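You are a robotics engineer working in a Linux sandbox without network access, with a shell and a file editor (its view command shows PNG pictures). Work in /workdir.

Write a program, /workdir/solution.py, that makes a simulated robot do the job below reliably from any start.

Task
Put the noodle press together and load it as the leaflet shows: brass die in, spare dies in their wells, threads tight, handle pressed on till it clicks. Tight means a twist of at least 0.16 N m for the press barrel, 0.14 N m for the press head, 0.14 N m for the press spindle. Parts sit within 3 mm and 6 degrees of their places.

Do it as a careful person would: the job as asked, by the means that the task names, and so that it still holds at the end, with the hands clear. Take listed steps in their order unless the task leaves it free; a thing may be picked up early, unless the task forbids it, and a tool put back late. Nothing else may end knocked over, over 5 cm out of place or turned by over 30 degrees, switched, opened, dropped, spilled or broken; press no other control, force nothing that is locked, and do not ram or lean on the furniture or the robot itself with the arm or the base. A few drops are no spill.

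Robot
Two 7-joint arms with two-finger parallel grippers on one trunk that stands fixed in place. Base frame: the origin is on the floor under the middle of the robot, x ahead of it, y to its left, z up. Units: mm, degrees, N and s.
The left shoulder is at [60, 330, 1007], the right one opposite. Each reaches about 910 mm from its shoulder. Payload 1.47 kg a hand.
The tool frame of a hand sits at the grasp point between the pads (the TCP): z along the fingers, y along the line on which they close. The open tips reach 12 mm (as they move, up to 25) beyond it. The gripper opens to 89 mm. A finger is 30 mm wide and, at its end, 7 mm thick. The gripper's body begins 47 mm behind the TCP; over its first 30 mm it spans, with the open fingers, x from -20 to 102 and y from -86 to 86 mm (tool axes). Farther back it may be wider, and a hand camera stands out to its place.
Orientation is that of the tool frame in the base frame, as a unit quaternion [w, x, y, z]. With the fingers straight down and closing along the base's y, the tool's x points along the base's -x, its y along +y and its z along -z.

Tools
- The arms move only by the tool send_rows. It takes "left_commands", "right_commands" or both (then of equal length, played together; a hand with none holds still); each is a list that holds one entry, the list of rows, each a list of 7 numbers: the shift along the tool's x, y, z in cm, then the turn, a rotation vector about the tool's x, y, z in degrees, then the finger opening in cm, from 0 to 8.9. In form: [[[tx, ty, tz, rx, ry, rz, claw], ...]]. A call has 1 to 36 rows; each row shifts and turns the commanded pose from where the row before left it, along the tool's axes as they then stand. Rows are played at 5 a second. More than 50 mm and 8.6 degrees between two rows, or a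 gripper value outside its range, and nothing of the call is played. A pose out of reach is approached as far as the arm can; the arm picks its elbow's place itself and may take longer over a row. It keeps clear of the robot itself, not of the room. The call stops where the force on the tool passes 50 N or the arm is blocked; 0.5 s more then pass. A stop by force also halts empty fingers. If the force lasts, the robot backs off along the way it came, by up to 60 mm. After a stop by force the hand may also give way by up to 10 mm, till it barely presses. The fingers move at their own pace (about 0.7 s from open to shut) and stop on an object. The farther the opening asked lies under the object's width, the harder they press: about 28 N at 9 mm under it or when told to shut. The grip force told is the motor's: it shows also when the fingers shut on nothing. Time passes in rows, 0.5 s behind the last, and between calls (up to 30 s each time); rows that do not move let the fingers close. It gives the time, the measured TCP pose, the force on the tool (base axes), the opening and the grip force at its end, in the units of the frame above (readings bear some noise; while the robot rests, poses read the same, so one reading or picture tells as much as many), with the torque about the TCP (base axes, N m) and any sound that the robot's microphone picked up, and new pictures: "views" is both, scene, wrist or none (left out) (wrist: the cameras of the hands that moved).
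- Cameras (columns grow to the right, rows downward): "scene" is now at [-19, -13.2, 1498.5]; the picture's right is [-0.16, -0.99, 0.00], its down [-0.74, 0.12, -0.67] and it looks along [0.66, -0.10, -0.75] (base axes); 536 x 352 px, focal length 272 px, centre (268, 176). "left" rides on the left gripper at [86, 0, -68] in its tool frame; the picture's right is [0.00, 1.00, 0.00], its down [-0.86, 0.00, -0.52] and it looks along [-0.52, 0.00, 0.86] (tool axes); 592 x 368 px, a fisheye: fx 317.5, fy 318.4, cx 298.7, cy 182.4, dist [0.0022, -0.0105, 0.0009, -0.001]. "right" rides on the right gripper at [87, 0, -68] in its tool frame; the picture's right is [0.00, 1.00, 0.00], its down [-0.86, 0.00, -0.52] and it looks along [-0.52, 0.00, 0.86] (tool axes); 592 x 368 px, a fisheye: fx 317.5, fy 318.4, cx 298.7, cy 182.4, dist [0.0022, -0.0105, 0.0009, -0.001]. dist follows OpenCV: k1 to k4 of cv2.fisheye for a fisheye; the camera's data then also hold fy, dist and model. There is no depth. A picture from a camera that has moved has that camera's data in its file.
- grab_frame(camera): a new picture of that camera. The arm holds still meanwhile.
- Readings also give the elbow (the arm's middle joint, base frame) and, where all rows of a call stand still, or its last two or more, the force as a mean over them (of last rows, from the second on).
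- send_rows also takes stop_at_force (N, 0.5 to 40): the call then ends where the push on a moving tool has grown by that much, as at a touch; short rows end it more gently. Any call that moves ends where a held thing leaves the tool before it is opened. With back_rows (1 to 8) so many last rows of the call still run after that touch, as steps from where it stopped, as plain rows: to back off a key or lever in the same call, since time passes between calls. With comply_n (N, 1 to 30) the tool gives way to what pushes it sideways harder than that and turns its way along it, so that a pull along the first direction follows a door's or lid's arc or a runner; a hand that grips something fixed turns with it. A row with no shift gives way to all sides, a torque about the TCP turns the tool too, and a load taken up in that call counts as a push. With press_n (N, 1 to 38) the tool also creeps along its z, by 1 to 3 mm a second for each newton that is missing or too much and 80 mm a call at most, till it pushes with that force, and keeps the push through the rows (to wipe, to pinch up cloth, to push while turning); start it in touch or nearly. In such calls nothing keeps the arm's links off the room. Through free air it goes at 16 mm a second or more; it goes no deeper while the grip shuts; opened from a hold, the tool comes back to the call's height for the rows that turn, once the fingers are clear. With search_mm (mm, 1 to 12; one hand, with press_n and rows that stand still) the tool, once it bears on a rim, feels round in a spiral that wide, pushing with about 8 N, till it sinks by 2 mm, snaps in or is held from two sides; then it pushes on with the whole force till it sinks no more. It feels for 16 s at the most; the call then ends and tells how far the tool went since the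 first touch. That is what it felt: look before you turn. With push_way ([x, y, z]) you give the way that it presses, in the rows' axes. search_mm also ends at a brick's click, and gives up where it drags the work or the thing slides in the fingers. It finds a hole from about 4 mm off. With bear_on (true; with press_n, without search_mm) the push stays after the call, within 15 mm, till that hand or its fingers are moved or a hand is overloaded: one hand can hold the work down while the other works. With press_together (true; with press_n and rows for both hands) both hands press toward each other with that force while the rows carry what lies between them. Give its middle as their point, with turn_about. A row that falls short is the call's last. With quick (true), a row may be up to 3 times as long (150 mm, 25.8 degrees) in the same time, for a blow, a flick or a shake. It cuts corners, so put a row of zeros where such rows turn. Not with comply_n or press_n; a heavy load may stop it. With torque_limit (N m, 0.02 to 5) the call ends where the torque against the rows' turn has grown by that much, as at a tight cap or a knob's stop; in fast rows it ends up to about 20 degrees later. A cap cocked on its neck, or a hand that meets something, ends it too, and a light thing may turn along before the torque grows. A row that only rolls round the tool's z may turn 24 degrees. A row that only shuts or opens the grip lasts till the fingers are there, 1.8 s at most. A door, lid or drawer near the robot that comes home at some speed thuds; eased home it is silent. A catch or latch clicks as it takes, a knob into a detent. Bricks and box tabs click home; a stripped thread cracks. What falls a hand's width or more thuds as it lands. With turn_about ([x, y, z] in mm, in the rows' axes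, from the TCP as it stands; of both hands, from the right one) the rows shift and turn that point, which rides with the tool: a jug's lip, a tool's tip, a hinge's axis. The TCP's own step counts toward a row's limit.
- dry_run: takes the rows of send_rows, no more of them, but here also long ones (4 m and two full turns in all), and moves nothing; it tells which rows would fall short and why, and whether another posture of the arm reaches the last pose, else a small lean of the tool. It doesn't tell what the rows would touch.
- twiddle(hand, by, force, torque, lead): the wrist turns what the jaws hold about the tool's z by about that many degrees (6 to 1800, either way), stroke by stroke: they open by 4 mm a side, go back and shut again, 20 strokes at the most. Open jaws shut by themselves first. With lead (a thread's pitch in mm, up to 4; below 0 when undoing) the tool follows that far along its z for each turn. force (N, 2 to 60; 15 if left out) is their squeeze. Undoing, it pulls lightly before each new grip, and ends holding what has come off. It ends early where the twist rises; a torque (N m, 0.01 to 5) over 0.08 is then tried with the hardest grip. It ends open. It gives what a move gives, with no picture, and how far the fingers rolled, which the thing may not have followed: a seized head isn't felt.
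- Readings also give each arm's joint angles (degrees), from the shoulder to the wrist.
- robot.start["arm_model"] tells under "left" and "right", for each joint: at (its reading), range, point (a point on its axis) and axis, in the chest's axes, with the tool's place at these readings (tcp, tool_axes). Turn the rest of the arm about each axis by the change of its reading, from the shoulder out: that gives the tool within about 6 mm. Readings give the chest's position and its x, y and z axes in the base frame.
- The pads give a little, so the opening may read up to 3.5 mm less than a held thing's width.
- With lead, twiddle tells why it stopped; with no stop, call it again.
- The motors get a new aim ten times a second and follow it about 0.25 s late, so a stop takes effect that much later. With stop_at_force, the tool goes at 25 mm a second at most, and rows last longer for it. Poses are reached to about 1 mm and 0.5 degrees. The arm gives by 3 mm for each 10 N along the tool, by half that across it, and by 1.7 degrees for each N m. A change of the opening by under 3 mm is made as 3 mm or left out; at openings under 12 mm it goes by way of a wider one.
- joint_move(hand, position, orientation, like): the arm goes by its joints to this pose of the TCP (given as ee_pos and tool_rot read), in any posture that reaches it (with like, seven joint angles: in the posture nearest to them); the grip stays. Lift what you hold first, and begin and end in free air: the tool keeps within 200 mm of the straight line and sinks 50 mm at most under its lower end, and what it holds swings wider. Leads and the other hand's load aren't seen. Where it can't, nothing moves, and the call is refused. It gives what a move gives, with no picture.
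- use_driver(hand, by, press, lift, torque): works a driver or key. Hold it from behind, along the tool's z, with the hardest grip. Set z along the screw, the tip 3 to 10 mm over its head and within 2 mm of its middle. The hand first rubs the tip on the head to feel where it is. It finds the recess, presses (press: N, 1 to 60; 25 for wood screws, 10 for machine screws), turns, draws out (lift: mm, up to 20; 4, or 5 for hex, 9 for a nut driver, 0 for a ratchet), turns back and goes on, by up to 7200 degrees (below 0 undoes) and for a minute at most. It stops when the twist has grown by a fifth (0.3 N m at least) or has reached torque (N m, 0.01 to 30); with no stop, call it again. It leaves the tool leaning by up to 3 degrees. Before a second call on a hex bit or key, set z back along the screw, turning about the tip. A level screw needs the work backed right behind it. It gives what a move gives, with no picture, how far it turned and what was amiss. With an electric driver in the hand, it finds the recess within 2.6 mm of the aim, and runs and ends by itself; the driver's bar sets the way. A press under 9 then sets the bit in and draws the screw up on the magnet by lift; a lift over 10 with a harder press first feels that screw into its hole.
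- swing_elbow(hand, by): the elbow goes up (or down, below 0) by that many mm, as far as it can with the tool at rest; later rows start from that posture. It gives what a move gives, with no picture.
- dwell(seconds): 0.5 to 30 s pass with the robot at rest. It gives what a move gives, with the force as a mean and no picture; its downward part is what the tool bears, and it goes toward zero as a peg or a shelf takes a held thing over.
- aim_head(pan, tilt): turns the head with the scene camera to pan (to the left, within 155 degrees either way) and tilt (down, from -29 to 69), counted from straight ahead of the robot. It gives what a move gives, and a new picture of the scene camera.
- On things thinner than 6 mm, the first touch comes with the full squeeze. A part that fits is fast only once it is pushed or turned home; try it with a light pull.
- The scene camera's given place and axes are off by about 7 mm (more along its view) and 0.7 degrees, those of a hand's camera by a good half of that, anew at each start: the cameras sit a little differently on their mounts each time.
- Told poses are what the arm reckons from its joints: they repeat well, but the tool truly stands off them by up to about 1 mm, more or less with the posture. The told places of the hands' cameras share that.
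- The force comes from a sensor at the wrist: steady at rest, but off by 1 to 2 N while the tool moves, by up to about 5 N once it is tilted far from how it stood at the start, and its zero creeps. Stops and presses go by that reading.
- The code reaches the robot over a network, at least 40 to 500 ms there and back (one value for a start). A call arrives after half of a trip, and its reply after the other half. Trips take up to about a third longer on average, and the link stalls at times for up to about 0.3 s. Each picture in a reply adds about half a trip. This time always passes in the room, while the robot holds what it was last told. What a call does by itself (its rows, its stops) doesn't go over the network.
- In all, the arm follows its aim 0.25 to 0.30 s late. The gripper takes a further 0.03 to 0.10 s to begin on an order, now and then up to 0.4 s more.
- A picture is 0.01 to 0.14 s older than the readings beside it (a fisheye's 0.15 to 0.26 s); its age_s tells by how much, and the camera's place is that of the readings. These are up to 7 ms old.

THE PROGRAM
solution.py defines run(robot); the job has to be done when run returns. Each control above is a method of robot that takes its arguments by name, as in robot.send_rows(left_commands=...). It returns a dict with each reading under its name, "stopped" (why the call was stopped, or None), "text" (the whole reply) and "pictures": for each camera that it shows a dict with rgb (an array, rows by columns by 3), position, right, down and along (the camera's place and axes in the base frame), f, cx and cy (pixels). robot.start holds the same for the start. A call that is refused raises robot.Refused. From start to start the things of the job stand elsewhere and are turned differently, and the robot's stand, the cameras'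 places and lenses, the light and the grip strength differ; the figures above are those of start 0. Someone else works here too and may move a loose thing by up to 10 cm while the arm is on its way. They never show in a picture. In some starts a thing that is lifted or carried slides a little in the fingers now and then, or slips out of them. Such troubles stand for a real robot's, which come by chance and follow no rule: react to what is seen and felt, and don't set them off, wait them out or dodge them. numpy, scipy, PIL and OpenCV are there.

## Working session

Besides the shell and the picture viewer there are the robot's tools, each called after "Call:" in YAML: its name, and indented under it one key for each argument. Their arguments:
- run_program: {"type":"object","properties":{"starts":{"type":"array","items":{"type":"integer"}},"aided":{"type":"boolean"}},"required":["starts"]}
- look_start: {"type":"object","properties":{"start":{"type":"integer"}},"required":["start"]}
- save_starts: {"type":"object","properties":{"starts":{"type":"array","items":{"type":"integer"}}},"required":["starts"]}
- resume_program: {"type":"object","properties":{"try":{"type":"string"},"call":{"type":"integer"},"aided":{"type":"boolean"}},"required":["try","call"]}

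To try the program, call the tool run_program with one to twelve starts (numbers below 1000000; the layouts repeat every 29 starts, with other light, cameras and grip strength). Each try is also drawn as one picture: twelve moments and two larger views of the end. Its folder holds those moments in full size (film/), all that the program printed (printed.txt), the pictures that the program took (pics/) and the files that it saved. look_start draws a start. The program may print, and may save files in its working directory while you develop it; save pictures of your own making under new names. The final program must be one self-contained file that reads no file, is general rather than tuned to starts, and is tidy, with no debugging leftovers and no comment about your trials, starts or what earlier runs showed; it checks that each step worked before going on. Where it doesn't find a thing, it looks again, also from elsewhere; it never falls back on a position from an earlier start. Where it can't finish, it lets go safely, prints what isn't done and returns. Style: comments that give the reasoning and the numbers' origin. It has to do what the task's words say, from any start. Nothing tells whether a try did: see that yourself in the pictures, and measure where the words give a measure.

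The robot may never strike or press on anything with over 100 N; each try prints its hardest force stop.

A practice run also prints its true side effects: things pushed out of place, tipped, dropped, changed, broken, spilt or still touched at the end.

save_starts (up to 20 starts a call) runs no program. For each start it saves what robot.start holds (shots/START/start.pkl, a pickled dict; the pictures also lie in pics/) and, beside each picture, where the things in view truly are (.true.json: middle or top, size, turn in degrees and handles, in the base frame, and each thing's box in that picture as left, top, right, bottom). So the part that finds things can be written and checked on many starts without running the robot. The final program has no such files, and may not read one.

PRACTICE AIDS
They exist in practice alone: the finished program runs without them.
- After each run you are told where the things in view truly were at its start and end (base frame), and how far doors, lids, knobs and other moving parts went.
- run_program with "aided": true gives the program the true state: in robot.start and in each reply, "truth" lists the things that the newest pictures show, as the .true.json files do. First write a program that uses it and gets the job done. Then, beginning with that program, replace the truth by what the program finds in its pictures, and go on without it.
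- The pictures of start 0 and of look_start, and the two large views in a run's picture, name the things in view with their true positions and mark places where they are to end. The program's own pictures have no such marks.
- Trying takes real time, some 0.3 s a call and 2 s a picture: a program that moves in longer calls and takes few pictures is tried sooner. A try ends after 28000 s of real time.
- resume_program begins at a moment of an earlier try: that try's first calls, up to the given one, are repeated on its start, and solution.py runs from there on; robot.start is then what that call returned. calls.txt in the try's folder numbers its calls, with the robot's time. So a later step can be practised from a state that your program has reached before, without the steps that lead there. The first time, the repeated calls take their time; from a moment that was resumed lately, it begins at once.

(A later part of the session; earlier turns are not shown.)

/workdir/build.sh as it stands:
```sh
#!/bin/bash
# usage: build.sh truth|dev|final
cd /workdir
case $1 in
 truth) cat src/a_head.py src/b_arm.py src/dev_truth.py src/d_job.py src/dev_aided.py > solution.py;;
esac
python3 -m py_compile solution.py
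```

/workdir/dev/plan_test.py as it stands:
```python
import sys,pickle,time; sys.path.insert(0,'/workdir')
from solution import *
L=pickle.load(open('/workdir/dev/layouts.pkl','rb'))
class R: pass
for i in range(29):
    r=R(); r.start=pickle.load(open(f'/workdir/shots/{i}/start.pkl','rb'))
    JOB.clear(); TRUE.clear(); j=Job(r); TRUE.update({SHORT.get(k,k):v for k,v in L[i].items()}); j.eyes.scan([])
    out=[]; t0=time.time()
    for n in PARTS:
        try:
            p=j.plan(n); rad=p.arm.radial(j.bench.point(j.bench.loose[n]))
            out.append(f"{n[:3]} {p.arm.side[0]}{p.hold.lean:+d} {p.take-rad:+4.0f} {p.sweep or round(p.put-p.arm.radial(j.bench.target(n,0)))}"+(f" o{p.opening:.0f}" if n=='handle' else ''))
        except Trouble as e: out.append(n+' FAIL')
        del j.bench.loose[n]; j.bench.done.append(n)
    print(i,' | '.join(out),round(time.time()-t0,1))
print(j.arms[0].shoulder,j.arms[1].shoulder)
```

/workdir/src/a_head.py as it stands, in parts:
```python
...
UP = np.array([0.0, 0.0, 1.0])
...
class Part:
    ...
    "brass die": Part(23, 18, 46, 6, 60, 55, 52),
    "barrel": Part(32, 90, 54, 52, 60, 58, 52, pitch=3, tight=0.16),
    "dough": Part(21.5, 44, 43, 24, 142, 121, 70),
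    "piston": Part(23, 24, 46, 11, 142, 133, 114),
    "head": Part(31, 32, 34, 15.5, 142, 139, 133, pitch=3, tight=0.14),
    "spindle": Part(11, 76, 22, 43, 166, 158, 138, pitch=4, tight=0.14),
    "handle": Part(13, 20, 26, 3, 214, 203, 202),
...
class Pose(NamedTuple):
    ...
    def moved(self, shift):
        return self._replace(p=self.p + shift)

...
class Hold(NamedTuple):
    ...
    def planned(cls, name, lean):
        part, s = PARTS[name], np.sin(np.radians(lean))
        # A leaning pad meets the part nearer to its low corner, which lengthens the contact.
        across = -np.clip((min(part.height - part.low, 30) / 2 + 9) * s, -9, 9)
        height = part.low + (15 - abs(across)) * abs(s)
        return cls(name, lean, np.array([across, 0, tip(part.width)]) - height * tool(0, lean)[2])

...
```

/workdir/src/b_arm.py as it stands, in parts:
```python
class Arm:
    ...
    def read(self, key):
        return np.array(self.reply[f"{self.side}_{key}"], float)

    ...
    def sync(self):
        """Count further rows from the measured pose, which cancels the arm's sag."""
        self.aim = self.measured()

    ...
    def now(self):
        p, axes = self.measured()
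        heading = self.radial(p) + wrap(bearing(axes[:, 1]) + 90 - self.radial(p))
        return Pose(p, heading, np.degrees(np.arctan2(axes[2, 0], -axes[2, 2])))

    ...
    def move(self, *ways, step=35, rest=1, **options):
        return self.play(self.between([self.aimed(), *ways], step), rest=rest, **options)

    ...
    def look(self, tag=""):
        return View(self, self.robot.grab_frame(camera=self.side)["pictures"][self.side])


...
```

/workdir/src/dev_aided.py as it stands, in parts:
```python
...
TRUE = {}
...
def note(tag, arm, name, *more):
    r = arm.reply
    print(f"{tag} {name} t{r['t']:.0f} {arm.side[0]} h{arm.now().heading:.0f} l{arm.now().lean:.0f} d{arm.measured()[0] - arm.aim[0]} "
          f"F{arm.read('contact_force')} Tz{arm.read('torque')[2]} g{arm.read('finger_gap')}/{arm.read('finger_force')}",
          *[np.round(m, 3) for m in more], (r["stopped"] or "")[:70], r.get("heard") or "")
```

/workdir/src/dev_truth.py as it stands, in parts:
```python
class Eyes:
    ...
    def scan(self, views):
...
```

```bash
cd /workdir; cat src/b_arm.py
```

```text
class Arm:
    # By the arm model the wrist lies 247 mm behind the TCP and 76 mm off the tool's axis, and is
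    # at most 649 mm from the shoulder.  The last 15 mm are slow and soft, so they are not used.
    STRETCH = 634
    ROLL = 155      # the last joint turns 175 degrees either way from the arm's own plane

    def __init__(self, robot, side):
        self.robot, self.side = robot, side
        self.sign = 1 if side == "left" else -1
        start = robot.start
        self.shoulder = (np.array(start["chest position"]) + np.array(start["chest axes"]).T
                         @ start["arm_model"][side]["point"][0])
        self.mount = np.zeros(6)    # the camera's shift and turn against its told place
        self.hold = None
        self.heard = []
        self.take(start)
        self.gap = self.read("finger_gap")
        self.sync()

    def take(self, reply):
        self.reply = reply
        if reply.get("heard"):
            self.heard.append(str(reply["heard"]))

    def read(self, key):
        return np.array(self.reply[f"{self.side}_{key}"], float)

    def measured(self):
        w, x, y, z = self.read("tool_rot")
        return self.read("ee_pos"), Rotation.from_quat([x, y, z, w]).as_matrix()

    def sync(self):
        """Count further rows from the measured pose, which cancels the arm's sag."""
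        self.aim = self.measured()

    def radial(self, point):
        return bearing(point - self.shoulder)

    def now(self):
        p, axes = self.measured()
        heading = self.radial(p) + wrap(bearing(axes[:, 1]) + 90 - self.radial(p))
        return Pose(p, heading, np.degrees(np.arctan2(axes[2, 0], -axes[2, 2])))

    def reaches(self, pose):
        z = pose.axes[:, 2]
        wrist = pose.p - 247 * z - self.shoulder
        stretch = np.hypot(wrist @ z, np.linalg.norm(np.cross(wrist, z)) - 76)
        return stretch <= self.STRETCH and abs(pose.heading - self.radial(pose.p)) <= self.ROLL

    def play(self, poses, gap=None, rest=0, **options):
        """One row for each pose, then `rest` still rows.  Returns why it stopped, or None."""
        self.gap = self.gap if gap is None else gap
        rows, (p, axes) = [], self.aim
        for pose in poses:
            # The robot rounds shifts to 0.1 mm; rounding here keeps that from adding up.
            shift = np.round(axes.T @ (pose.p - p), 1)
            turn = np.round(rotvec(axes.T @ pose.axes), 2)
            rows.append([*(shift / 10).tolist(), *turn.tolist(), float(self.gap) / 10])
            p, axes = p + axes @ shift, axes @ turned(turn)
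        rows += [[0.0] * 6 + [float(self.gap) / 10]] * rest
        self.aim = p, axes
        for first in range(0, len(rows), 36):
            commands = {f"{self.side}_commands": [rows[first:first + 36]]}
            self.take(self.robot.send_rows(**commands, **options))
            if self.reply["stopped"]:
                self.sync()
                break
        return self.reply["stopped"]

    def aimed(self):
        p, axes = self.aim
        near = self.now().heading
        return Pose(p, near + wrap(bearing(axes[:, 1]) + 90 - near),
                    np.degrees(np.arctan2(axes[2, 0], -axes[2, 2])))

    @staticmethod
    def between(ways, step):
        """Poses along `ways` that are at most `step` mm and 7.5 degrees apart."""
        poses = []
        for a, b in zip(ways, ways[1:]):
            angle = np.hypot(b.heading - a.heading, b.lean - a.lean)
            count = int(np.ceil(max(np.linalg.norm(b.p - a.p) / step, angle / 7.5, 1e-6)))
            poses += [a.toward(b, (i + 1) / count) for i in range(count)]
        return poses

    def move(self, *ways, step=35, rest=1, **options):
        return self.play(self.between([self.aimed(), *ways], step), rest=rest, **options)

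    def go(self, *ways, **options):
        """A move through free air, which has to arrive."""
        stopped = self.move(*ways, **options)
        off = np.linalg.norm(self.measured()[0] - ways[-1].p)
        self.sync()
        if stopped or off > 6:
            raise Trouble(f"the {self.side} hand did not arrive ({stopped or f'{off:.0f} mm off'})")

    def settle(self, pose):
        """Take out what the last move left, down to the joints' dead band."""
        for _ in range(2):
            self.sync()
            if np.linalg.norm(self.aim[0] - pose.p) > 0.5:
                self.move(pose)

    def grip(self, gap):
        self.play([], gap=gap, rest=3)
        return float(self.read("finger_gap"))

    def unwind(self, pose):
        """Go by the joints, into the posture with the elbow up and the last joint mid-range."""
        x, y, z, w = Rotation.from_matrix(pose.axes).as_quat().tolist()
        radial = float(self.radial(pose.p))
        like = [-self.sign * radial, 35, 0, 90, 0, 55, self.sign * (pose.heading - radial)]
        self.take(self.robot.joint_move(hand=self.side, position=pose.p.tolist(),
                                        orientation=[w, x, y, z], like=[float(a) for a in like]))
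        self.sync()

    def twist(self, axis):
        """Torque on the tool about the upright line through `axis`."""
        lever = (self.read("ee_pos") - axis) / 1000
        return self.read("torque")[2] + np.cross(lever, self.read("mean force"))[2]

    def look(self, tag=""):
        return View(self, self.robot.grab_frame(camera=self.side)["pictures"][self.side])


def hand_balls(gap):
    """The hand as balls (x, y, z, radius) in tool axes: fingers, links, body, camera, wrist."""
    half, end = gap / 2, tip(gap)
    side = [(x, half + r, end - back, r) for x in (-11.5, 0, 11.5)
            for back, r in ((3.5, 3.5), (14, 6), (26, 6), (38, 7))]
    side += [(0, half + 18, end - 55, 15), (0, max(half + 32, 46), -54, 16)]
    side += [(0, 26, z, r) for z, r in ((-76, 30), (-105, 34), (-130, 37))]
    side += [(-45, 10, -92, 14), (-45, 10, -112, 14), (0, 14, -172, 40)]
    middle = [(93, 0, -82, 21), (60, 0, -110, 14), (0, 0, -205, 48), (0, 0, -255, 70)]
    return np.array(side + [(x, -y, z, r) for x, y, z, r in side] + middle, float)


def load_balls(hold):
    """A held part as balls in tool axes."""
    part, (ahead, left, up) = PARTS[hold.name], tool(0, hold.lean)
    if hold.name == "handle":
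        return np.array([[*(hold.foot + 10 * up + s * ahead), 11] for s in range(-46, 47, 23)])
    ring = [(part.radius - 5) * (c * ahead + s * left) for c, s, _ in map(unit, range(0, 360, 45))]
    return np.array([[*(hold.foot + h * up + r), 5] for r in ring for h in (5, part.height - 5)])


class Bench:
    """What is known of the table: the things on it and how far the press has grown."""

    def __init__(self):
        self.table = 735.0      # only the first guess; the fit on the stand measures it
        self.axis = None        # x, y of the stand's middle
        self.yaw = 0.0          # of the stand's own x
        self.loose = {}         # part -> x, y, and the direction of the handle's bar
        self.holder = None
        self.leaflet = None     # the ends of its lower front edge, right one first
        self.done = []

    def point(self, xy, height=0.0):
        return np.array([xy[0], xy[1], self.table + height])

    def target(self, name, height):
        x, y = WELLS.get(name, (0, 0))
        return self.point(self.axis, height) + x * unit(self.yaw) + y * unit(self.yaw + 90)

    def posts(self, skip):
        """Everything round as upright cylinders (x, y, radius, foot, top)."""
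        posts = [(*self.axis, 42, 0, 52), (*self.axis, 28, 0, 60)] if self.axis is not None else []
        for name in self.done:
            part = PARTS[name]
            radius = BAR if name == "handle" else part.radius
            posts.append((*self.target(name, 0)[:2], radius, part.home, part.home + part.height))
        for name, (x, y, way) in self.loose.items():
            part = PARTS[name]
            if name != skip:
                posts += [(*((x, y) + along * unit(way)[:2]), part.radius, 0, part.height)
                          for along in (range(-46, 47, 23) if name == "handle" else [0])]
        if self.holder is not None and skip != "spindle":
            posts.append((*self.holder, HOLDER[0], 0, HOLDER[1]))
        return np.array(posts).reshape(-1, 5)

    def clearance(self, pose, balls, skip=None):
        """The least distance from these balls to anything on the table but `skip`."""
        centre, radius = pose.p + balls[:, :3] @ pose.axes.T, balls[:, 3]
        height, posts = centre[:, 2] - self.table, self.posts(skip)
        beside = np.linalg.norm(centre[:, None, :2] - posts[:, :2], axis=2) - posts[:, 2]
        over = np.maximum(height[:, None] - posts[:, 4], posts[:, 3] - height[:, None])
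        if self.axis is not None:
            local = np.abs((centre - self.point(self.axis)) @ turned(self.yaw * UP))
            beside = np.c_[beside, (local[:, :2] - PLATE[:2]).max(1)]
            over = np.c_[over, height - PLATE[2] - 4]
        gaps = np.where((beside > 0) & (over > 0), np.hypot(beside, over), np.maximum(beside, over))
        if self.leaflet is not None:
            # The card is a tent, 265 mm high, whose front leans back by 20 degrees.
            a, b = map(self.point, self.leaflet)
            way = bearing(b - a)
            along, front = (centre - a) @ unit(way), (centre - a) @ unit(way + 90)
            gaps = np.c_[gaps, np.max([0.94 * front + 0.34 * height, -along,
                                       along - np.linalg.norm(b - a), height - 265], axis=0)]
        # The wrist's bulk is no concern for the table, but the low camera and the links are.
        upper = radius > 10
        return min((gaps.min(1, initial=999) - radius).min(), (height - radius)[upper].min(initial=999))
```

```bash
cd /workdir; cat src/d_job.py
```

```text
class Plan(NamedTuple):
    arm: Arm
    hold: Hold
    take: float         # heading at the pick
    opening: float
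    put: float          # heading at the press
    sweep: float        # how far the hand turns there, clockwise from `put`


class Job:
    CARRY = 110         # over the barrel, the tallest loose thing, wherever it has been put

    def __init__(self, robot):
        self.bench = Bench()
        self.arms = [Arm(robot, "left"), Arm(robot, "right")]
        self.eyes = Eyes(self.bench)
        self.twists = {}
        self.busy = None

    # ---- moving about ----

    def home(self, arm):
        return Pose(self.bench.point((540, arm.sign * 420), 240), 0.0, 20.0)

    def use(self, arm):
        """Only one arm is over the work at a time."""
        if self.busy not in (None, arm):
            self.park(self.busy)
        self.busy = arm

    def park(self, arm):
        self.travel(arm, self.home(arm))
        if np.abs(arm.read("joint angles")[[2, 4]]).max() > 40:
            arm.unwind(self.home(arm))

    def travel(self, arm, goal, gap=None):
        """Up, across and down, as low as clears everything."""
        balls = hand_balls(max(arm.gap, gap or 0) if arm.hold is None else PARTS[arm.hold.name].width)
        if arm.hold is not None:
            balls = np.vstack([balls, load_balls(arm.hold)])
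        skip = arm.hold and arm.hold.name
        start = arm.now()

        def raised(pose, height):
            lowest = (pose.p[2] + balls[:, :3] @ pose.axes[2] - balls[:, 3]).min()
            pose = pose.moved(max(0, self.bench.table + height - lowest) * UP)
            for _ in range(40):     # the reach shrinks with height: draw in as far as needed
                if arm.reaches(pose):
                    break
                pose = pose.moved(-5 * unit(arm.radial(pose.p)))
            return pose

        def room(pose):
            return self.bench.clearance(pose, balls, skip)

        for height in range(self.CARRY, 330, 20):
            up, over = raised(start, height), raised(goal, height)
            legs = [([start, up], min(15, room(start) - 2)), ([up, over], 18),
                    ([over, goal], min(15, room(goal) - 2))]
            if all(room(pose) >= need for ways, need in legs for pose in arm.between(ways, 15)):
                ways = [way for way, last in zip((up, over, goal), (start, up, over))
                        if way is goal or np.abs(np.r_[way.p - last.p, way.heading - last.heading,
                                                       way.lean - last.lean]).max() > 1]
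                return arm.go(*ways, gap=gap, rest=2)
        raise Trouble(f"no free way for the {arm.side} hand")

    def viewpoint(self, arm, point, distance, swing=0, lean=20):
        """A pose that has `point` a little above the middle of the picture, off the fingers."""
        for more in range(0, 50, 5):
            heading = arm.radial(point) + swing
            axes = tool(heading, lean + more)
            camera = point - distance * axes @ (-0.45, 0, 0.89)
            pose = Pose(camera - axes @ (86, 0, -68), heading, lean + more)
            if arm.reaches(pose) and self.bench.clearance(pose, hand_balls(89)) > 20:
                return pose
        return None

    # ---- finding things ----

    def survey(self):
        """Both cameras look down on their halves of the table."""
        views = []
        for arm in self.arms:
            self.use(arm)
            for y in (350, 190, 30):
                pose = Pose(self.bench.point((600, arm.sign * y - 50), 265), 0.0, 38.0)
                self.travel(arm, pose, gap=89)
                views.append(arm.look("survey"))
        self.eyes.scan(views)

    def calibrate(self, arm):
        """Views of the stand from several sides and heights fix the camera's true mounting."""
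        self.use(arm)
        views = []
        for distance, swing, lean in ((300, 0, 15), (240, 60, 25), (220, 20, 45), (215, 0, 15), (240, -60, 25)):
            pose = self.viewpoint(arm, self.bench.point(self.bench.axis, 10), distance, swing, lean)
            if pose is not None:
                self.travel(arm, pose, gap=60)
                views.append(arm.look("calibrate"))
        self.eyes.calibrate(arm, views)

    # ---- planning ----

    def put_headings(self, arm, hold):
        """(cost, first heading, sweep) for the work at the press, or None."""
        part, bench = PARTS[hold.name], self.bench
        balls = hand_balls(part.width + 12)
        radial = arm.radial(bench.target(hold.name, 0))
        if hold.name in WELLS:
            # The wrist has to lean away from the tall press, so the camera's side faces outward.
            outward = radial + wrap(bench.yaw + 90 * np.sign(WELLS[hold.name][1]) - radial)
            options = [(abs(off) / 5, outward + off, 0) for off in range(-50, 51, 10)]
        elif part.pitch:
            options = [((120 - sweep) / 8, radial + sweep / 2, sweep) for sweep in (120, 100, 80)]
        elif hold.name == "handle":
            options = [(0, radial + 52, 104)]   # a square comes round every 90 degrees
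        else:
            options = [(abs(off) / 5, radial + off, 0) for off in (0, 20, -20)]
        for option in sorted(options):
            _, first, sweep = option
            poses = [hold.pose(bench.target(hold.name, height), first - turn)
                     for turn in {0, sweep / 2, sweep} for height in (part.rest, part.rim + 20)]
            # The fingers are meant to come close to the press; the rest of the hand is not.
            if all(arm.reaches(pose) and bench.clearance(pose, balls[balls[:, 3] > 10], hold.name) > 12
                   and (hold.name not in WELLS or bench.clearance(pose, balls[balls[:, 2] < 15], hold.name) > 3)
                   for pose in poses):
                return option
        return None

    def take_headings(self, arm, hold, near):
        """(cost, heading, opening) for the pick, or None.  Headings close to `near` are liked."""
        part, (x, y, way) = PARTS[hold.name], self.bench.loose[hold.name]
        foot = self.bench.point((x, y))
        radial = arm.radial(foot)
        if hold.name == "handle":
            # Jaws that close askew swing the bar into line, which lets a far one be reached.
            options = [(abs(skew) + abs(heading + skew - radial) / 20, heading + skew,
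                        min(89, 46 + 0.9 * abs(skew)))
                       for heading in (radial + wrap(way - radial), radial + wrap(way + 180 - radial))
                       for skew in range(-40, 41, 10)]
        else:
            options = [(abs(off - near) / 8, radial + off, part.width + 16) for off in range(-150, 151, 10)]
        best = None
        for cost, heading, opening in sorted(options):
            if best is not None and cost >= best[0]:
                break
            pose = hold.pose(foot, heading)
            poses = [pose, pose.moved((part.height - part.low + 15) * UP)]
            if all(map(arm.reaches, poses)):
                room = min(self.bench.clearance(at, hand_balls(opening), hold.name) for at in poses)
                cost += 2 * max(0, 14 - room)
                if room > 3 and (best is None or cost < best[0]):
                    best = cost, heading, opening
        return best

    def plan(self, name):
        """The hand, lean and headings that serve both at the pick and at the press.  The far
        places are only reached with a leaning tool, and a part keeps its lean in the hand."""
        best = (np.inf, None)
        for arm in self.arms:
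            across = max(0, -arm.sign * (self.bench.loose[name][1] - self.bench.axis[1]))
            for size in range(10, 56, 3):
                cost = size + across / 10
                if cost >= best[0]:
                    break
                hold = Hold.planned(name, -size if name in WELLS else size)
                put = self.put_headings(arm, hold)
                if put is None:
                    continue
                near = put[1] - arm.radial(self.bench.target(name, 0)) if name in WELLS else 0
                take = self.take_headings(arm, hold, near)
                if take is not None and cost + put[0] + take[0] < best[0]:
                    best = cost + put[0] + take[0], Plan(arm, hold, *take[1:], *put[1:])
        if best[1] is None:
            raise Trouble(f"no way to grip the {name}")
        return best[1]

    # ---- picking and placing ----

    def pick(self, name):
        part, bench = PARTS[name], self.bench
        arm = self.plan(name).arm
        self.use(arm)
        pose = self.viewpoint(arm, bench.point(bench.loose[name]), 260)
        self.travel(arm, pose, gap=89)
        self.eyes.scan([arm.look("find " + name)])
        plan = self.plan(name)
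        arm = plan.arm
        self.use(arm)
        rise = (part.height - part.low + 15) * UP
        self.travel(arm, plan.hold.pose(bench.point(bench.loose[name]), plan.take).moved(rise), gap=plan.opening)
        self.eyes.locate(arm.look("hover " + name), name)
        pose = plan.hold.pose(bench.point(bench.loose[name]), plan.take)
        if arm.move(pose.moved(rise * 0.8), pose, step=5, stop_at_force=6):
            raise Trouble(f"the fingers met something on their way down to the {name}")
        arm.settle(pose)
        # Rigid parts get the full squeeze.  Dough dents from 7 N; 5 mm under its width is 3 N.
        width = arm.grip(part.width - 5 if name == "dough" else 0)
        note("gripped", arm, name, width)
        arm.look("gripped " + name)
        p, axes = arm.measured()
        foot = axes.T @ (bench.point(bench.loose[name]) - p)
        arm.hold = Hold(name, arm.now().lean, foot * (1, 0, 1))
        arm.go(pose.moved(max(rise[2], HOLDER[1] + 10 if name == "spindle" else 0) * UP), step=8, rest=2)
        note("lifted", arm, name)
        arm.look("lifted " + name)
        del bench.loose[name]
        return plan

    def bring(self, plan):
        """Carry the part to just over its opening, checking both on the way."""
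        arm, name, bench = plan.arm, plan.hold.name, self.bench
        part = PARTS[name]
        back = 0 if name in WELLS else 45
        self.travel(arm, arm.hold.pose(bench.target(name, part.rim + 25), plan.put).moved(-back * unit(plan.put)))
        view = arm.look("bring " + name)
        self.eyes.refit(view)
        arm.hold = self.eyes.in_hand(view, arm.hold)
        arm.go(*(arm.hold.pose(bench.target(name, part.rim + over), plan.put) for over in (18, 6)), step=20, rest=2)
        arm.settle(arm.hold.pose(bench.target(name, part.rim + 6), plan.put))
        arm.look("over " + name)

    def foot_height(self, arm):
        p, axes = arm.measured()
        return (p + axes @ arm.hold.foot)[2] - self.bench.table

    def lower(self, plan, height, force=4):
        """Let the part down until it touches or its foot is at `height`; tells where it is."""
        arm = plan.arm
        goal = arm.hold.pose(self.bench.target(plan.hold.name, height), arm.aimed().heading)
        arm.move(goal, step=1.5, stop_at_force=force)
        note("lowered", arm, plan.hold.name, self.foot_height(arm))
        return self.foot_height(arm)

    def let_go(self, arm):
        name, part = arm.hold.name, PARTS[arm.hold.name]
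        arm.grip(part.width + 12)
        arm.hold = None
        arm.sync()
        arm.go(arm.now().moved((part.height - part.low + 12) * UP), step=12, rest=2)
        arm.look("done " + name)

    def set_in(self, name):
        part = PARTS[name]
        plan = self.pick(name)
        self.bring(plan)
        height = self.lower(plan, part.rest - (3 if name in WELLS else 0))
        self.let_go(plan.arm)

    # ---- threads ----

    def arc(self, arm, height, headings, pitch=0):
        """Poses that turn the held part about the press's axis and follow its thread down."""
        return [arm.hold.pose(self.bench.target("", height - pitch * (headings[0] - heading) / 360), heading)
                for heading in headings[1:]]

    @staticmethod
    def spaced(first, last, step):
        return np.linspace(first, last, int(np.ceil(abs(last - first) / step)) + 1)

    def regrip(self, plan, height):
        """Open, swing back to the start of a stroke and close; tells the torque reading's zero."""
        arm = plan.arm
        arm.grip(PARTS[plan.hold.name].width + 12)
        arm.sync()
        arm.play(self.arc(arm, height, self.spaced(arm.now().heading, plan.put + 0.01, 7.5)), rest=2)
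        arm.sync()
        zero = arm.twist(self.bench.target("", 0))
        arm.move(arm.hold.pose(self.bench.target("", height), plan.put), rest=0, gap=arm.gap)
        arm.grip(0)
        return zero

    def screw_on(self, name):
        part = PARTS[name]
        plan = self.pick(name)
        arm = plan.arm
        self.bring(plan)
        height = self.lower(plan, part.rest - 5) - 1.5
        turned_by = 0
        while turned_by < 360 * (part.rest - part.home) / part.pitch + 400:
            headings = self.spaced(plan.put, plan.put - plan.sweep, 7)
            stopped = arm.play(self.arc(arm, height, headings, part.pitch), torque_limit=0.13)
            angle = plan.put - arm.now().heading
            turned_by += angle
            height -= part.pitch * angle / 360
            note("stroke", arm, name, turned_by, self.foot_height(arm), height)
            zero = self.regrip(plan, height)
            note("regrip", arm, name, zero)
            if stopped and turned_by > 360:
                break
        twists = []
        for heading in self.spaced(plan.put, plan.put - 70, 5)[1:]:
            arm.play(self.arc(arm, height, [0, heading]), rest=3)
            twists.append(arm.twist(self.bench.target("", 0)) - zero)
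            if twists[-1] > 1.9 * part.tight:
                break
        note("tight", arm, name, np.round(twists, 3))
        self.twists[name] = max(twists)
        self.let_go(arm)

    # ---- handle ----

    def fit_handle(self, name):
        part = PARTS[name]
        plan = self.pick(name)
        arm = plan.arm
        self.bring(plan)
        height = self.lower(plan, part.rest - 4, force=3)
        for heading in self.spaced(plan.put, plan.put - plan.sweep, 4)[1:]:
            if self.foot_height(arm) < height - 1.5 or height < part.rim - 6:
                break
            arm.play(self.arc(arm, height - 3, [0, heading]), rest=2)
            note("feel", arm, name, self.foot_height(arm), arm.twist(self.bench.target("", 0)))
        self.lower(plan, part.rest - 4, force=6)
        self.let_go(arm)
        self.click(plan)

    def click(self, plan):
        """The pads slide on the hub at about 20 N, so the shut fingertips push on its top."""
        arm = plan.arm
        top = self.bench.target("", PARTS["handle"].rest + PARTS["handle"].height)
        heading = arm.radial(top)
        for lean in range(8, 50, 2):    # leaning, they touch with their low edge
            pose = Pose(top - tool(heading, lean) @ (-14, 0, tip(0)), heading, lean)
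            if arm.reaches(pose.moved(15 * UP)):
                break
        arm.go(pose.moved(12 * UP), gap=0, rest=3)
        arm.move(pose.moved(-6 * UP), step=1.5, stop_at_force=4)
        note("touch", arm, "handle", arm.now().p - pose.p)
        for _ in range(14):
            force = arm.read("mean force" if f"{arm.side}_mean force" in arm.reply else "contact_force")
            arm.move(arm.aimed().moved(force * (0.3, 0.3, 0) - 3 * UP), rest=3)
            note("push", arm, "handle")
            if any("snap" in sound for sound in arm.heard) or arm.read("mean force")[2] > 40:
                break
        arm.move(pose.moved(15 * UP), step=10)
        arm.sync()

    # ---- the whole job ----

    def work(self):
        for arm in self.arms:
            arm.unwind(self.home(arm))
        self.survey()
        for arm in self.arms[::-1]:
            self.calibrate(arm)
        for name, part in PARTS.items():
            step = self.screw_on if part.pitch else self.fit_handle if name == "handle" else self.set_in
            step(name)
            self.bench.done.append(name)
        pose = self.viewpoint(self.busy, self.bench.target("", 60), 330)
        if pose:
            self.travel(self.busy, pose, gap=89)
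            self.busy.look("end")
        self.park(self.busy)


def run(robot):
    Job(robot).work()
```

```bash
cd /workdir; cat src/dev_truth.py src/dev_aided.py src/dev_ex1.py; cat dev/vis0.py dev/geo2.py
```

```text
class Eyes:
    def __init__(self, bench):
        self.bench = bench

    def scan(self, views):
        b = self.bench
        for n, t in TRUE.items():
            c = np.array(t["centre"])
            if n in PARTS and n not in b.done:
                if n in b.loose and np.hypot(*(c[:2] - b.loose[n][:2])) > 3: print("MOVED", n, b.loose[n], c)
                b.loose[n] = np.array([c[0], c[1], t["yaw"]])
            if n == "spindle" and b.holder is None: b.holder = c[:2]
            if n == "stand": b.axis, b.yaw = c[:2], t["yaw"] + 90
            if n == "leaflet":
                way = t["yaw"] + 180
                b.leaflet = [(c + 96.5 * unit(way + 90) + s * 210 * unit(way))[:2] for s in (-1, 1)]

    def calibrate(self, arm, views): pass

    def locate(self, view, name): self.scan([])

    def refit(self, view):
        t = TRUE["stand"]
        self.bench.axis, self.bench.yaw = np.array(t["centre"][:2]), t["yaw"] + 90

    def in_hand(self, view, hold):
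        t = view.truth.get(hold.name)
        if t is None: raise Trouble("held part not seen")
        p, axes = view.arm.measured()
        foot = axes.T @ (np.array(t["centre"]) - p) - PARTS[hold.name].height / 2 * tool(0, hold.lean)[2]
        if np.linalg.norm(foot - hold.foot) > 15: raise Trouble("dropped")
        if np.linalg.norm(foot - hold.foot) > 2:
            print("SLID", foot - hold.foot)
            return hold._replace(foot=foot * (1, 0, 1))
        return hold
import pickle
np.set_printoptions(suppress=True, precision=2, linewidth=200)
LONG = {"stand": "noodle press stand", "barrel": "press barrel", "dough": "dough roll", "piston": "press piston",
        "head": "press head", "spindle": "press spindle", "handle": "press handle"}
SHORT = {v: k for k, v in LONG.items()}
TRUE = {}
COUNT = [0]


class View:
    def __init__(self, arm, pic):
        self.arm, self.pic = arm, pic


def _look(self, tag=""):
    r = self.robot.grab_frame(camera=self.side)
    pic = r["pictures"][self.side]
    truth = {SHORT.get(t["name"], t["name"]): t for t in r.get("truth", [])}
    TRUE.update(truth)
    COUNT[0] += 1
    f = f"v{COUNT[0]:03d}_{self.side[0]}_{tag.replace(' ', '_')}"
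    cv2.imwrite(f + ".png", pic["rgb"][..., ::-1])
    pickle.dump(dict(pic={k: v for k, v in pic.items() if k != "rgb"}, truth=truth, known=dict(TRUE), side=self.side, tag=tag,
                     tcp=self.measured(), gap=float(self.read("finger_gap")), hold=self.hold and tuple(self.hold),
                     done=list(JOB[0].bench.done), mount=self.mount), open(f + ".pkl", "wb"))
    name = tag.partition(" ")[2]
    if name in truth:
        t = truth[name]
        extra = ""
        if self.hold is not None:
            p, axes = self.measured()
            c = p + axes @ (self.hold.foot + PARTS[name].height / 2 * tool(0, self.hold.lean)[2])
            extra = f"true-believed {np.array(t['centre']) - c}"
        print(f"   {f} TRUE {t['centre']} yaw {t['yaw']} tilt {t['tilt']} {t['foot_top_z']} {extra}")
    v = View(self, pic)
    v.truth = truth
    return v


Arm.look = _look
JOB = []
_init = Job.__init__


def _job_init(self, robot):
    JOB.append(self)
    TRUE.update({SHORT.get(t["name"], t["name"]): t for t in robot.start.get("truth", [])})
    _init(self, robot)


Job.__init__ = _job_init


def note(tag, arm, name, *more):
    r = arm.reply
    print(f"{tag} {name} t{r['t']:.0f} {arm.side[0]} h{arm.now().heading:.0f} l{arm.now().lean:.0f} d{arm.measured()[0] - arm.aim[0]} "
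          f"F{arm.read('contact_force')} Tz{arm.read('torque')[2]} g{arm.read('finger_gap')}/{arm.read('finger_force')}",
          *[np.round(m, 3) for m in more], (r["stopped"] or "")[:70], r.get("heard") or "")
def run(robot):
    j = Job(robot); a = j.arms[1]; b=j.bench; n="spindle"; a.gap=0
    a.hold=Hold.planned(n,13); b.axis=np.array([711,-48.]); spot=b.point((765,-365.7))
    for X0,LOW,LEAN in VAR:
        a.move(a.hold.pose(spot+40*UP,-3)); a.sync(); a.move(a.hold.pose(spot-3*UP,-3),step=3,stop_at_force=4); a.grip(36); a.sync()
        h=Hold(n,LEAN,np.array([X0,0,25])-(LOW+(15+X0)*np.sin(np.radians(LEAN)))*tool(0,LEAN)[2]); pose=h.pose(spot,-3)
        a.move(pose,step=5); a.settle(pose); a.grip(0); a.hold=h; print("VARIANT",X0,LOW,LEAN); a.look("x spindle"); a.go(pose.moved(48*UP),step=8)
        put=a.radial(b.target(n,0))+40
        start=a.now(); goal=a.hold.pose(b.target(n,191),put).moved(-45*unit(put)); up=start._replace(p=np.r_[start.p[:2],goal.p[2]])
        for k in range(10):
            st=[33,40,28,36][k%4]
            s=a.play(a.between([start,up,goal,up,start],st),rest=0)
            if s or k%3==0: note("lap",a,n,k); a.look("x spindle")
            if s: return
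VAR=[(-3,35,13),(-6,48,25),(-4.4,49,13)]
import numpy as np, cv2, pickle
from scipy.spatial.transform import Rotation as Rot
from scipy.optimize import least_squares
def rotv(v): return Rot.from_rotvec(v).as_matrix()
class View:
    def __init__(s,pic,mount=np.zeros(6)):
        s.pic=pic; s.img=cv2.GaussianBlur(pic['rgb'].astype(np.float32),(0,0),0.7); s.set(mount)
    def set(s,m):
        p=s.pic; A=np.column_stack([p['right'],p['down'],p['along']])
        s.eye=np.array(p['position'])+A@m[:3]; s.A=A@rotv(np.radians(m[3:]))
    def project(s,P):
        p=s.pic; c=(np.asarray(P,float)-s.eye)@s.A; r=np.hypot(c[...,0],c[...,1])+1e-9; t=np.arctan2(r,c[...,2])
        k=p['dist']; t2=t*t; d=t*(1+t2*(k[0]+t2*(k[1]+t2*(k[2]+t2*k[3]))))/r
        return np.stack([p['cx']+p['f']*d*c[...,0],p['cy']+p['fy']*d*c[...,1]],-1)
    def ray(s,uv):
        p=s.pic; uv=np.asarray(uv,float); x=(uv[...,0]-p['cx'])/p['f']; y=(uv[...,1]-p['cy'])/p['fy']; d=np.hypot(x,y)+1e-9; t=d.copy(); k=p['dist']
        for _ in range(5): t2=t*t; t=d/(1+t2*(k[0]+t2*(k[1]+t2*(k[2]+t2*k[3]))))
        return np.stack([np.sin(t)*x/d,np.sin(t)*y/d,np.cos(t)],-1)@s.A.T
    def at(s,uv,z):
        d=s.ray(uv); return s.eye+d*((z-s.eye[2])/d[...,2])[...,None]
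    def sample(s,uv):
        uv=np.asarray(uv,np.float32); return cv2.remap(s.img,uv[...,0],uv[...,1],cv2.INTER_LINEAR,borderMode=cv2.BORDER_REPLICATE)
def load(f,m=np.zeros(6)):
    d=pickle.load(open(f,'rb')); v=View(d['pic'],m); v.state=d['state']; return v
def unroll(v,c,az,rs,zs,sc=8):
    """picture on the vertical plane through c that faces the camera"""
    d=np.array(c[:2])-v.eye[:2]; d/=np.linalg.norm(d); n=np.array([d[1],-d[0],0])
    r=np.arange(rs[0],rs[1],1/sc); z=np.arange(zs[1],zs[0],-1/sc)
    P=np.array([c[0],c[1],0])+r[None,:,None]*n+z[:,None,None]*np.array([0,0,1.])
    uv=v.project(P).astype(np.float32); return cv2.remap(v.pic['rgb'],uv[...,0],uv[...,1],cv2.INTER_CUBIC)[...,::-1].copy()
def draw(v,rings,box,sc=4,col=(0,255,255)):
    im=cv2.resize(v.pic['rgb'][...,::-1],None,fx=sc,fy=sc,interpolation=cv2.INTER_CUBIC)
    a=np.linspace(0,2*np.pi,60)
    for x,y,z,r in rings:
        uv=(v.project(np.c_[x+r*np.cos(a),y+r*np.sin(a),z+0*a])+.5)*sc-.5
        for u in uv: cv2.circle(im,(int(round(u[0])),int(round(u[1]))),1,col,-1)
    return im[box[1]*sc:box[3]*sc,box[0]*sc:box[2]*sc][::-1,::-1]
from vis0 import *
np.set_printoptions(suppress=True,precision=2,linewidth=200)
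R5='../runs/005_start24/'; R6='../runs/006_start24/'
fs=[R6+f'cal{i}.pkl' for i in (6,7,8)]+[R6+'sur1.pkl',R6+'sur0.pkl']+[R5+n+'.pkl' for n in('st_top0','st_top1','st_top2','st_side')]
vs=[load(f) for f in fs]
def hidden(P,eye,tubes):
    d=eye-P; h=np.zeros(len(P),bool)
    for ri,ro,z0,z1 in tubes:
        t0=np.clip((z0+.3-P[:,2])/d[:,2],0,1); t1=np.clip((z1-.3-P[:,2])/d[:,2],0,1)
        tc=np.clip(-(P[:,:2]*d[:,:2]).sum(1)/(d[:,:2]**2).sum(1),t0,t1)
        r=lambda t:np.linalg.norm(P[:,:2]+t[:,None]*d[:,:2],axis=1)
        h|=(t1>t0)&(r(tc)<ro-.3)&(np.maximum(r(t0),r(t1))>ri+.3)
    return h
names='x y z yaw a b h lx0 lx1 ly wx wy wr wz nr nz'.split()
x=np.r_[np.zeros(6),670,-47,735,-1, 62,102,10, -56,-42,33,-8,70,26,13,24.5,60]
def model(x,eye):
    X,Y,Z,yaw,a,b,h,lx0,lx1,ly,wx,wy,wr,wz,nr,nz=x[6:]
    P=[];T=[];K=[];t=np.linspace(.08,.92,24)[:,None]
    def line(p,q,k): P.append(np.array(p)+t*(np.array(q)-p)); T.append(0*t+(np.array(q)-p)); K.extend([k]*len(t))
    cs=[(a,b),(-a,b),(-a,-b),(a,-b)]
    for (p,q,nrm) in zip(cs,cs[1:]+cs[:1],[(0,1),(-1,0),(0,-1),(1,0)]):
        z=0 if (eye[:2]-p)@nrm>0 else h
        line((*p,z),(*q,z),0 if z else 1)
    cs=[(lx1,ly),(lx0,ly),(lx0,-ly),(lx1,-ly)]
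    for p,q in zip(cs,cs[1:]+cs[:1]): line((*p,h),(*q,h),2)
    an=np.linspace(0,2*np.pi,40,endpoint=False)
    def ring(cx,cy,r,z,k): P.append(np.c_[cx+r*np.cos(an),cy+r*np.sin(an),z+0*an]); T.append(np.c_[-np.sin(an),np.cos(an),0*an]); K.extend([k]*len(an))
    ring(wx,wy,wr,wz,3); ring(wx,-wy,wr,wz,3); ring(0,0,nr,nz,4)
    return np.vstack(P),np.vstack(T),np.array(K)
def world(x,P): return P@rotv([0,0,np.radians(x[9])]).T+x[6:9]
x0=x.copy()
for it,Rg in enumerate([10,8,6,4,3,3,2]):
    obs=[]
    for k,v in enumerate(vs):
        v.set(x[:6]); eye=(v.eye-x[6:9])@rotv([0,0,np.radians(x[9])])
        P,T,K=model(x,eye); ok=~hidden(P,eye,[(0,42,42,52),(0,28,52,58)])
        T=T/np.linalg.norm(T,axis=1)[:,None]; Nn=np.c_[T[:,1],-T[:,0],0*T[:,0]]
        uv=v.project(world(x,P)); t=v.project(world(x,P+.1*T))-uv; n=np.c_[t[:,1],-t[:,0]]; n/=np.linalg.norm(n,axis=1)[:,None]
        n*=np.sign(((v.project(world(x,P+.1*Nn))-uv)*n).sum(1))[:,None]
        s=np.arange(-Rg,Rg+.01,.25); col=v.sample(uv[:,None]+s[None,:,None]*n[:,None])
        g=np.gradient(col[...,0],axis=1); g[K==2]*=-1; gg=np.gradient(col[...,1],axis=1); g[K==3]=gg[K==3]
        j=g.argmax(1); ok&=(uv>5).all(1)&(uv<[586,362]).all(1)&(j>0)&(j<len(s)-1)&(g.max(1)>np.where(K==3,1,3))
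        ok&=~((uv[:,1]>235)&(np.abs(np.abs(uv[:,0]-298)-150)<60))
        obs.append((eye,ok,uv+s[j][:,None]*n,n,K))
    def res(x):
        out=[]
        for v,(eye,ok,q,n,K) in zip(vs,obs):
            v.set(x[:6]); out.append(((v.project(world(x,model(x,eye)[0]))-q)*n).sum(1)[ok])
        return np.r_[np.concatenate(out),x[:3]/4*3,x[3:6]/.4*3,(x[10:]-x0[10:])/3]
    r=least_squares(res,x,loss='soft_l1',f_scale=.4); x=r.x; print(x[:6],{n:round(float(v),2) for n,v in zip(names,x[6:])},np.abs(r.fun).mean())
i=0
for eye,ok,q,n,K in obs:
    f=r.fun[i:i+ok.sum()]; i+=ok.sum(); print([(int((K[ok]==k).sum()),round(float(np.median(np.abs(f[K[ok]==k]))),2)) for k in range(5) if (K[ok]==k).any()])
np.save('mount24r.npy',x[:6])
ims=[]
for v,(eye,ok,q,n,K) in list(zip(vs,obs))[::2][:4]:
    v.set(x[:6]); im=cv2.resize(v.pic['rgb'][...,::-1],None,fx=1.6,fy=1.6)
    for u in v.project(world(x,model(x,eye)[0]))[ok]: cv2.circle(im,tuple(np.round((u+.5)*1.6-.5).astype(int)),1,(0,255,255),-1)
    ims.append(im)
cv2.imwrite('/tmp/m.png',np.vstack([np.hstack(ims[:2]),np.hstack(ims[2:])]))
```

```bash
cd /workdir; python3 - <<'E'
import re
p='src/a_head.py'; s=open(p).read()
s=s.replace('"spindle": Part(11, 76, 22, 43,','"spindle": Part(11, 76, 22, 48,')
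s=s.replace('"barrel": Part(32, 90, 54, 52,','"barrel": Part(32, 90, 54, 56,')
s=s.replace('"dough": Part(21.5, 44, 43, 24,','"dough": Part(21.5, 44, 43, 26,')
s=s.replace("        height = part.low +","        across *= name != \"spindle\"\n        height = part.low +")
open(p,'w').write(s)
p='src/d_job.py'; s=open(p).read()
s=s.replace('''            step(name)
            self.bench.done.append(name)
''','''            for attempt in range(4):
                try:
                    step(name)
                    break
                except Trouble as trouble:
                    print(f"{name}: {trouble}")
                    arm = self.busy
                    note("trouble", arm, name)
                    arm.look("trouble " + name)
                    if arm.hold is not None and arm.read("finger_gap") > 15:
                        return
                    arm.hold = None
                    arm.sync()
                    arm.move(arm.now().moved(30 * UP), gap=70, rest=4)
                    arm.look("after " + name)
                    self.eyes.scan([])
                    if TRUE[name]["tilt"] > 10 or abs(TRUE[name]["foot_top_z"][0] - 735) > 3:
                        return
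            self.bench.done.append(name)
''')
open(p,'w').write(s)
p='src/dev_aided.py'; s=open(p).read()
s=s.replace('import pickle\n','import pickle\nLOG = open("log.txt", "w", buffering=1)\n')
s=s.replace('''t['foot_top_z']} {extra}")''','''t['foot_top_z']} {extra}", file=LOG)''')
s=s.replace('''r.get("heard") or "")''','''r.get("heard") or "", file=LOG)''')
open(p,'w').write(s)
E
./build.sh truth; cd dev; python3 plan_test.py 2>&1 | tail -32; grep -m3 TRUE ../runs/016_start25/printed.txt
```

```text
0 bra l+16   +0 0 | bar l+25   +0 80 | dou r+10   +0 0 | pis r+10   +0 0 | hea l+25   +0 80 | spi r+16   +0 80 | han r+19  +69 104 o46 | bla l-25 +120 118 | sil r-25 -100 -105 0.1
1 bra l+10   +0 0 | bar l+34   +0 120 | dou r+10   +0 0 | pis r+10   +0 0 | hea l+13   +0 80 | spi r+10   +0 100 | han r+10  +70 104 o46 | bla l-25 +120 125 | sil r-25 -100 -101 0.2
2 bra l+10  -10 0 | bar l+13   +0 80 | dou r+10   +0 0 | pis r+10   +0 0 | hea l+16   +0 80 | spi r+10   +0 120 | han r+10  +78 104 o46 | bla l-25 +120 124 | sil r-25 -100 -101 0.1
3 bra l+10   +0 0 | bar l+13   +0 80 | dou r+10   +0 0 | pis r+10   +0 0 | hea l+22   +0 100 | spi r+10   +0 100 | han r+10  +88 104 o46 | bla l-25 +110 111 | sil r-25 -110 -114 0.1
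4 bra l+10   +0 0 | bar l+13   +0 80 | dou r+10   +0 0 | pis r+10   +0 0 | hea l+16   +0 80 | spi r+10   +0 120 | han r+10  -78 104 o46 | bla l-25 +120 122 | sil r-25 -100 -103 0.1
5 bra l+16   +0 0 | bar l+22   +0 80 | dou r+10   +0 0 | pis r+10   +0 0 | hea l+25   +0 80 | spi r+16   +0 80 | han r+19  +78 104 o46 | bla l-25 +130 125 | sil r-25 -100 -98 0.1
6 bra r+10   +0 0 | bar l+28   +0 80 | dou r+13   +0 0 | pis r+13   +0 0 | hea l+28   +0 80 | spi r+19   +0 80 | han r+28  +89 104 o46 | bla l-25 +110 115 | sil r-25 -140 -108 0.1
7 bra l+16   +0 0 | bar l+25   +0 80 | dou r+10   +0 0 | pis r+10   +0 0 | hea l+28   +0 80 | spi r+16   +0 80 | han r+22  -67 104 o46 | bla l-25 +130 129 | sil r-25  -90 -94 0.1
8 bra l+16   +0 0 | bar l+25   +0 80 | dou r+10   +0 0 | pis r+10   +0 0 | hea l+28   +0 80 | spi r+13   +0 80 | han r+19  +83 104 o46 | bla l-25 +110 113 | sil r-25 -110 -110 0.1
9 bra l+16   +0 0 | bar l+22   +0 80 | dou r+10   +0 0 | pis r+10   +0 0 | hea l+25   +0 80 | spi r+16   +0 80 | han r+22  -74 104 o46 | bla l-25 +120 125 | sil r-25 -100 -98 0.1
10 bra l+10   +0 0 | bar l+16   +0 80 | dou r+10   +0 0 | pis r+10   +0 0 | hea l+19   +0 80 | spi r+10   +0 80 | han r+16  +59 104 o46 | bla l-25 +140 137 | sil r-25  -90 -88 0.1
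11 bra l+10   +0 0 | bar l+13   +0 100 | dou r+10   +0 0 | pis r+10   +0 0 | hea l+16   +0 100 | spi r+10   +0 120 | han r+28  -58 104 o55 | bla l-25 +130 128 | sil r-25 -100 -98 0.2
12 bra l+10   +0 0 | bar l+13   +0 80 | dou r+10   +0 0 | pis r+10   +0 0 | hea l+16   +0 80 | spi r+10   +0 100 | han r+13  +66 104 o46 | bla l-25 +130 128 | sil r-25 -100 -98 0.2
13 bra l+16   +0 0 | bar l+25   +0 80 | dou r+10   +0 0 | pis r+10   +0 0 | hea l+25   +0 80 | spi r+16   +0 100 | han r+19  +70 104 o46 | bla l-25 +120 119 | sil r-25 -100 -104 0.1
14 bra l+10  -10 0 | bar l+25   +0 120 | dou r+10   +0 0 | pis r+10   +0 0 | hea l+13   +0 80 | spi r+10   +0 120 | han r+25  +67 104 o64 | bla l-25 +100 104 | sil r-25 -120 -122 0.2
15 bra r+10   +0 0 | bar l+25   +0 80 | dou r+16   +0 0 | pis r+16   +0 0 | hea l+28   +0 80 | spi r+22   +0 80 | han r+31  +74 104 o46 | bla l-25 +120 115 | sil r-25 -110 -107 0.1
16 bra l+10   +0 0 | bar l+13   +0 80 | dou r+10   +0 0 | pis r+10   +0 0 | hea l+16   +0 80 | spi r+10   +0 80 | han r+28  +66 104 o64 | bla l-25 +110 113 | sil r-25 -110 -112 0.2
17 bra l+10   +0 0 | bar l+10   +0 100 | dou r+10   +0 0 | pis r+10   +0 0 | hea l+13   +0 100 | spi r+10   +0 120 | han r+19  +54 104 o46 | bla l-25 +110 108 | sil r-25 -120 -118 0.2
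18 bra l+10   +0 0 | bar l+34   +0 120 | dou r+10   +0 0 | pis r+10   +0 0 | hea l+10   +0 80 | spi r+10   +0 120 | han r+10  +89 104 o46 | bla l-25 +110 110 | sil r-25 -120 -116 0.2
19 bra l+10   +0 0 | bar l+13   +0 80 | dou r+10   +0 0 | pis r+10   +0 0 | hea l+16   +0 80 | spi r+10   +0 120 | han r+10  -80 104 o46 | bla l-25 +100 102 | sil r-25 -130 -134 0.2
20 bra l+10   +0 0 | bar l+34   +0 120 | dou r+10   +0 0 | pis r+10   +0 0 | hea l+19   +0 80 | spi r+13   +0 80 | han r+16  -77 104 o55 | bla l-25 +120 121 | sil r-25 -100 -103 0.2
21 bra r+13   +0 0 | bar l+34   +0 80 | dou r+19   +0 0 | pis r+16   +0 0 | hea l+37   +0 80 | spi r+25   +0 80 | han r+34  -88 104 o46 | bla l-25 +130 130 | sil r-25 -120 -121 0.1
22 bra l+13   +0 0 | bar l+19   +0 80 | dou r+10   +0 0 | pis r+10   +0 0 | hea l+19   +0 80 | spi r+10   +0 100 | han r+10  -66 104 o46 | bla l-25 +120 120 | sil r-25 -110 -105 0.1
23 bra l+13   +0 0 | bar l+19   +0 80 | dou r+10   +0 0 | pis r+10   +0 0 | hea l+22   +0 80 | spi r+13   +0 80 | han r+19  -80 104 o46 | bla l-25 +130 129 | sil r-25  -90 -95 0.1
24 bra l+10   +0 0 | bar l+28   +0 120 | dou r+10   +0 0 | pis r+10   +0 0 | hea l+16   +0 120 | spi r+10   +0 120 | han r+10  -87 104 o46 | bla l-25 +120 116 | sil r-25 -110 -111 0.2
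25 bra l+13   +0 0 | bar l+19   +0 80 | dou r+10   +0 0 | pis r+10   +0 0 | hea l+22   +0 80 | spi r+13   +0 80 | han r+49  +45 104 o82 | bla l-25 +110 113 | sil r-25 -110 -111 0.2
26 bra r+10   +0 0 | bar l+28   +0 80 | dou r+13   +0 0 | pis r+13   +0 0 | hea l+28   +0 80 | spi r+22   +0 80 | han r+28  -75 104 o46 | bla l-25 +120 121 | sil r-25 -100 -101 0.1
27 bra l+10  -20 0 | bar l+13   +0 80 | dou r+10   +0 0 | pis r+10   +0 0 | hea l+28   +0 120 | spi r+10   +0 100 | han r+40  +47 104 o64 | bla l-25 +140 138 | sil r-25  -90 -88 0.2
28 bra l+10   +0 0 | bar l+16   +0 80 | dou r+10   +0 0 | pis r+10   +0 0 | hea l+25   +0 100 | spi r+10   +0 80 | han r+37  +53 104 o73 | bla l-25 +120 116 | sil r-25 -150 -108 0.2
[  60.23  329.88 1007.1 ] [  59.97 -330.12 1007.1 ]
   v017_l_find_brass_die TRUE [552.0, -11.0, 744.0] yaw -87.0 tilt 0 [735.0, 753.0] 
   v018_l_hover_brass_die TRUE [552.0, -11.0, 744.0] yaw -87.0 tilt 0 [735.0, 753.0] 
   v019_l_gripped_brass_die TRUE [551.0, -11.0, 744.0] yaw -87.0 tilt 0 [735.0, 753.0] 
```

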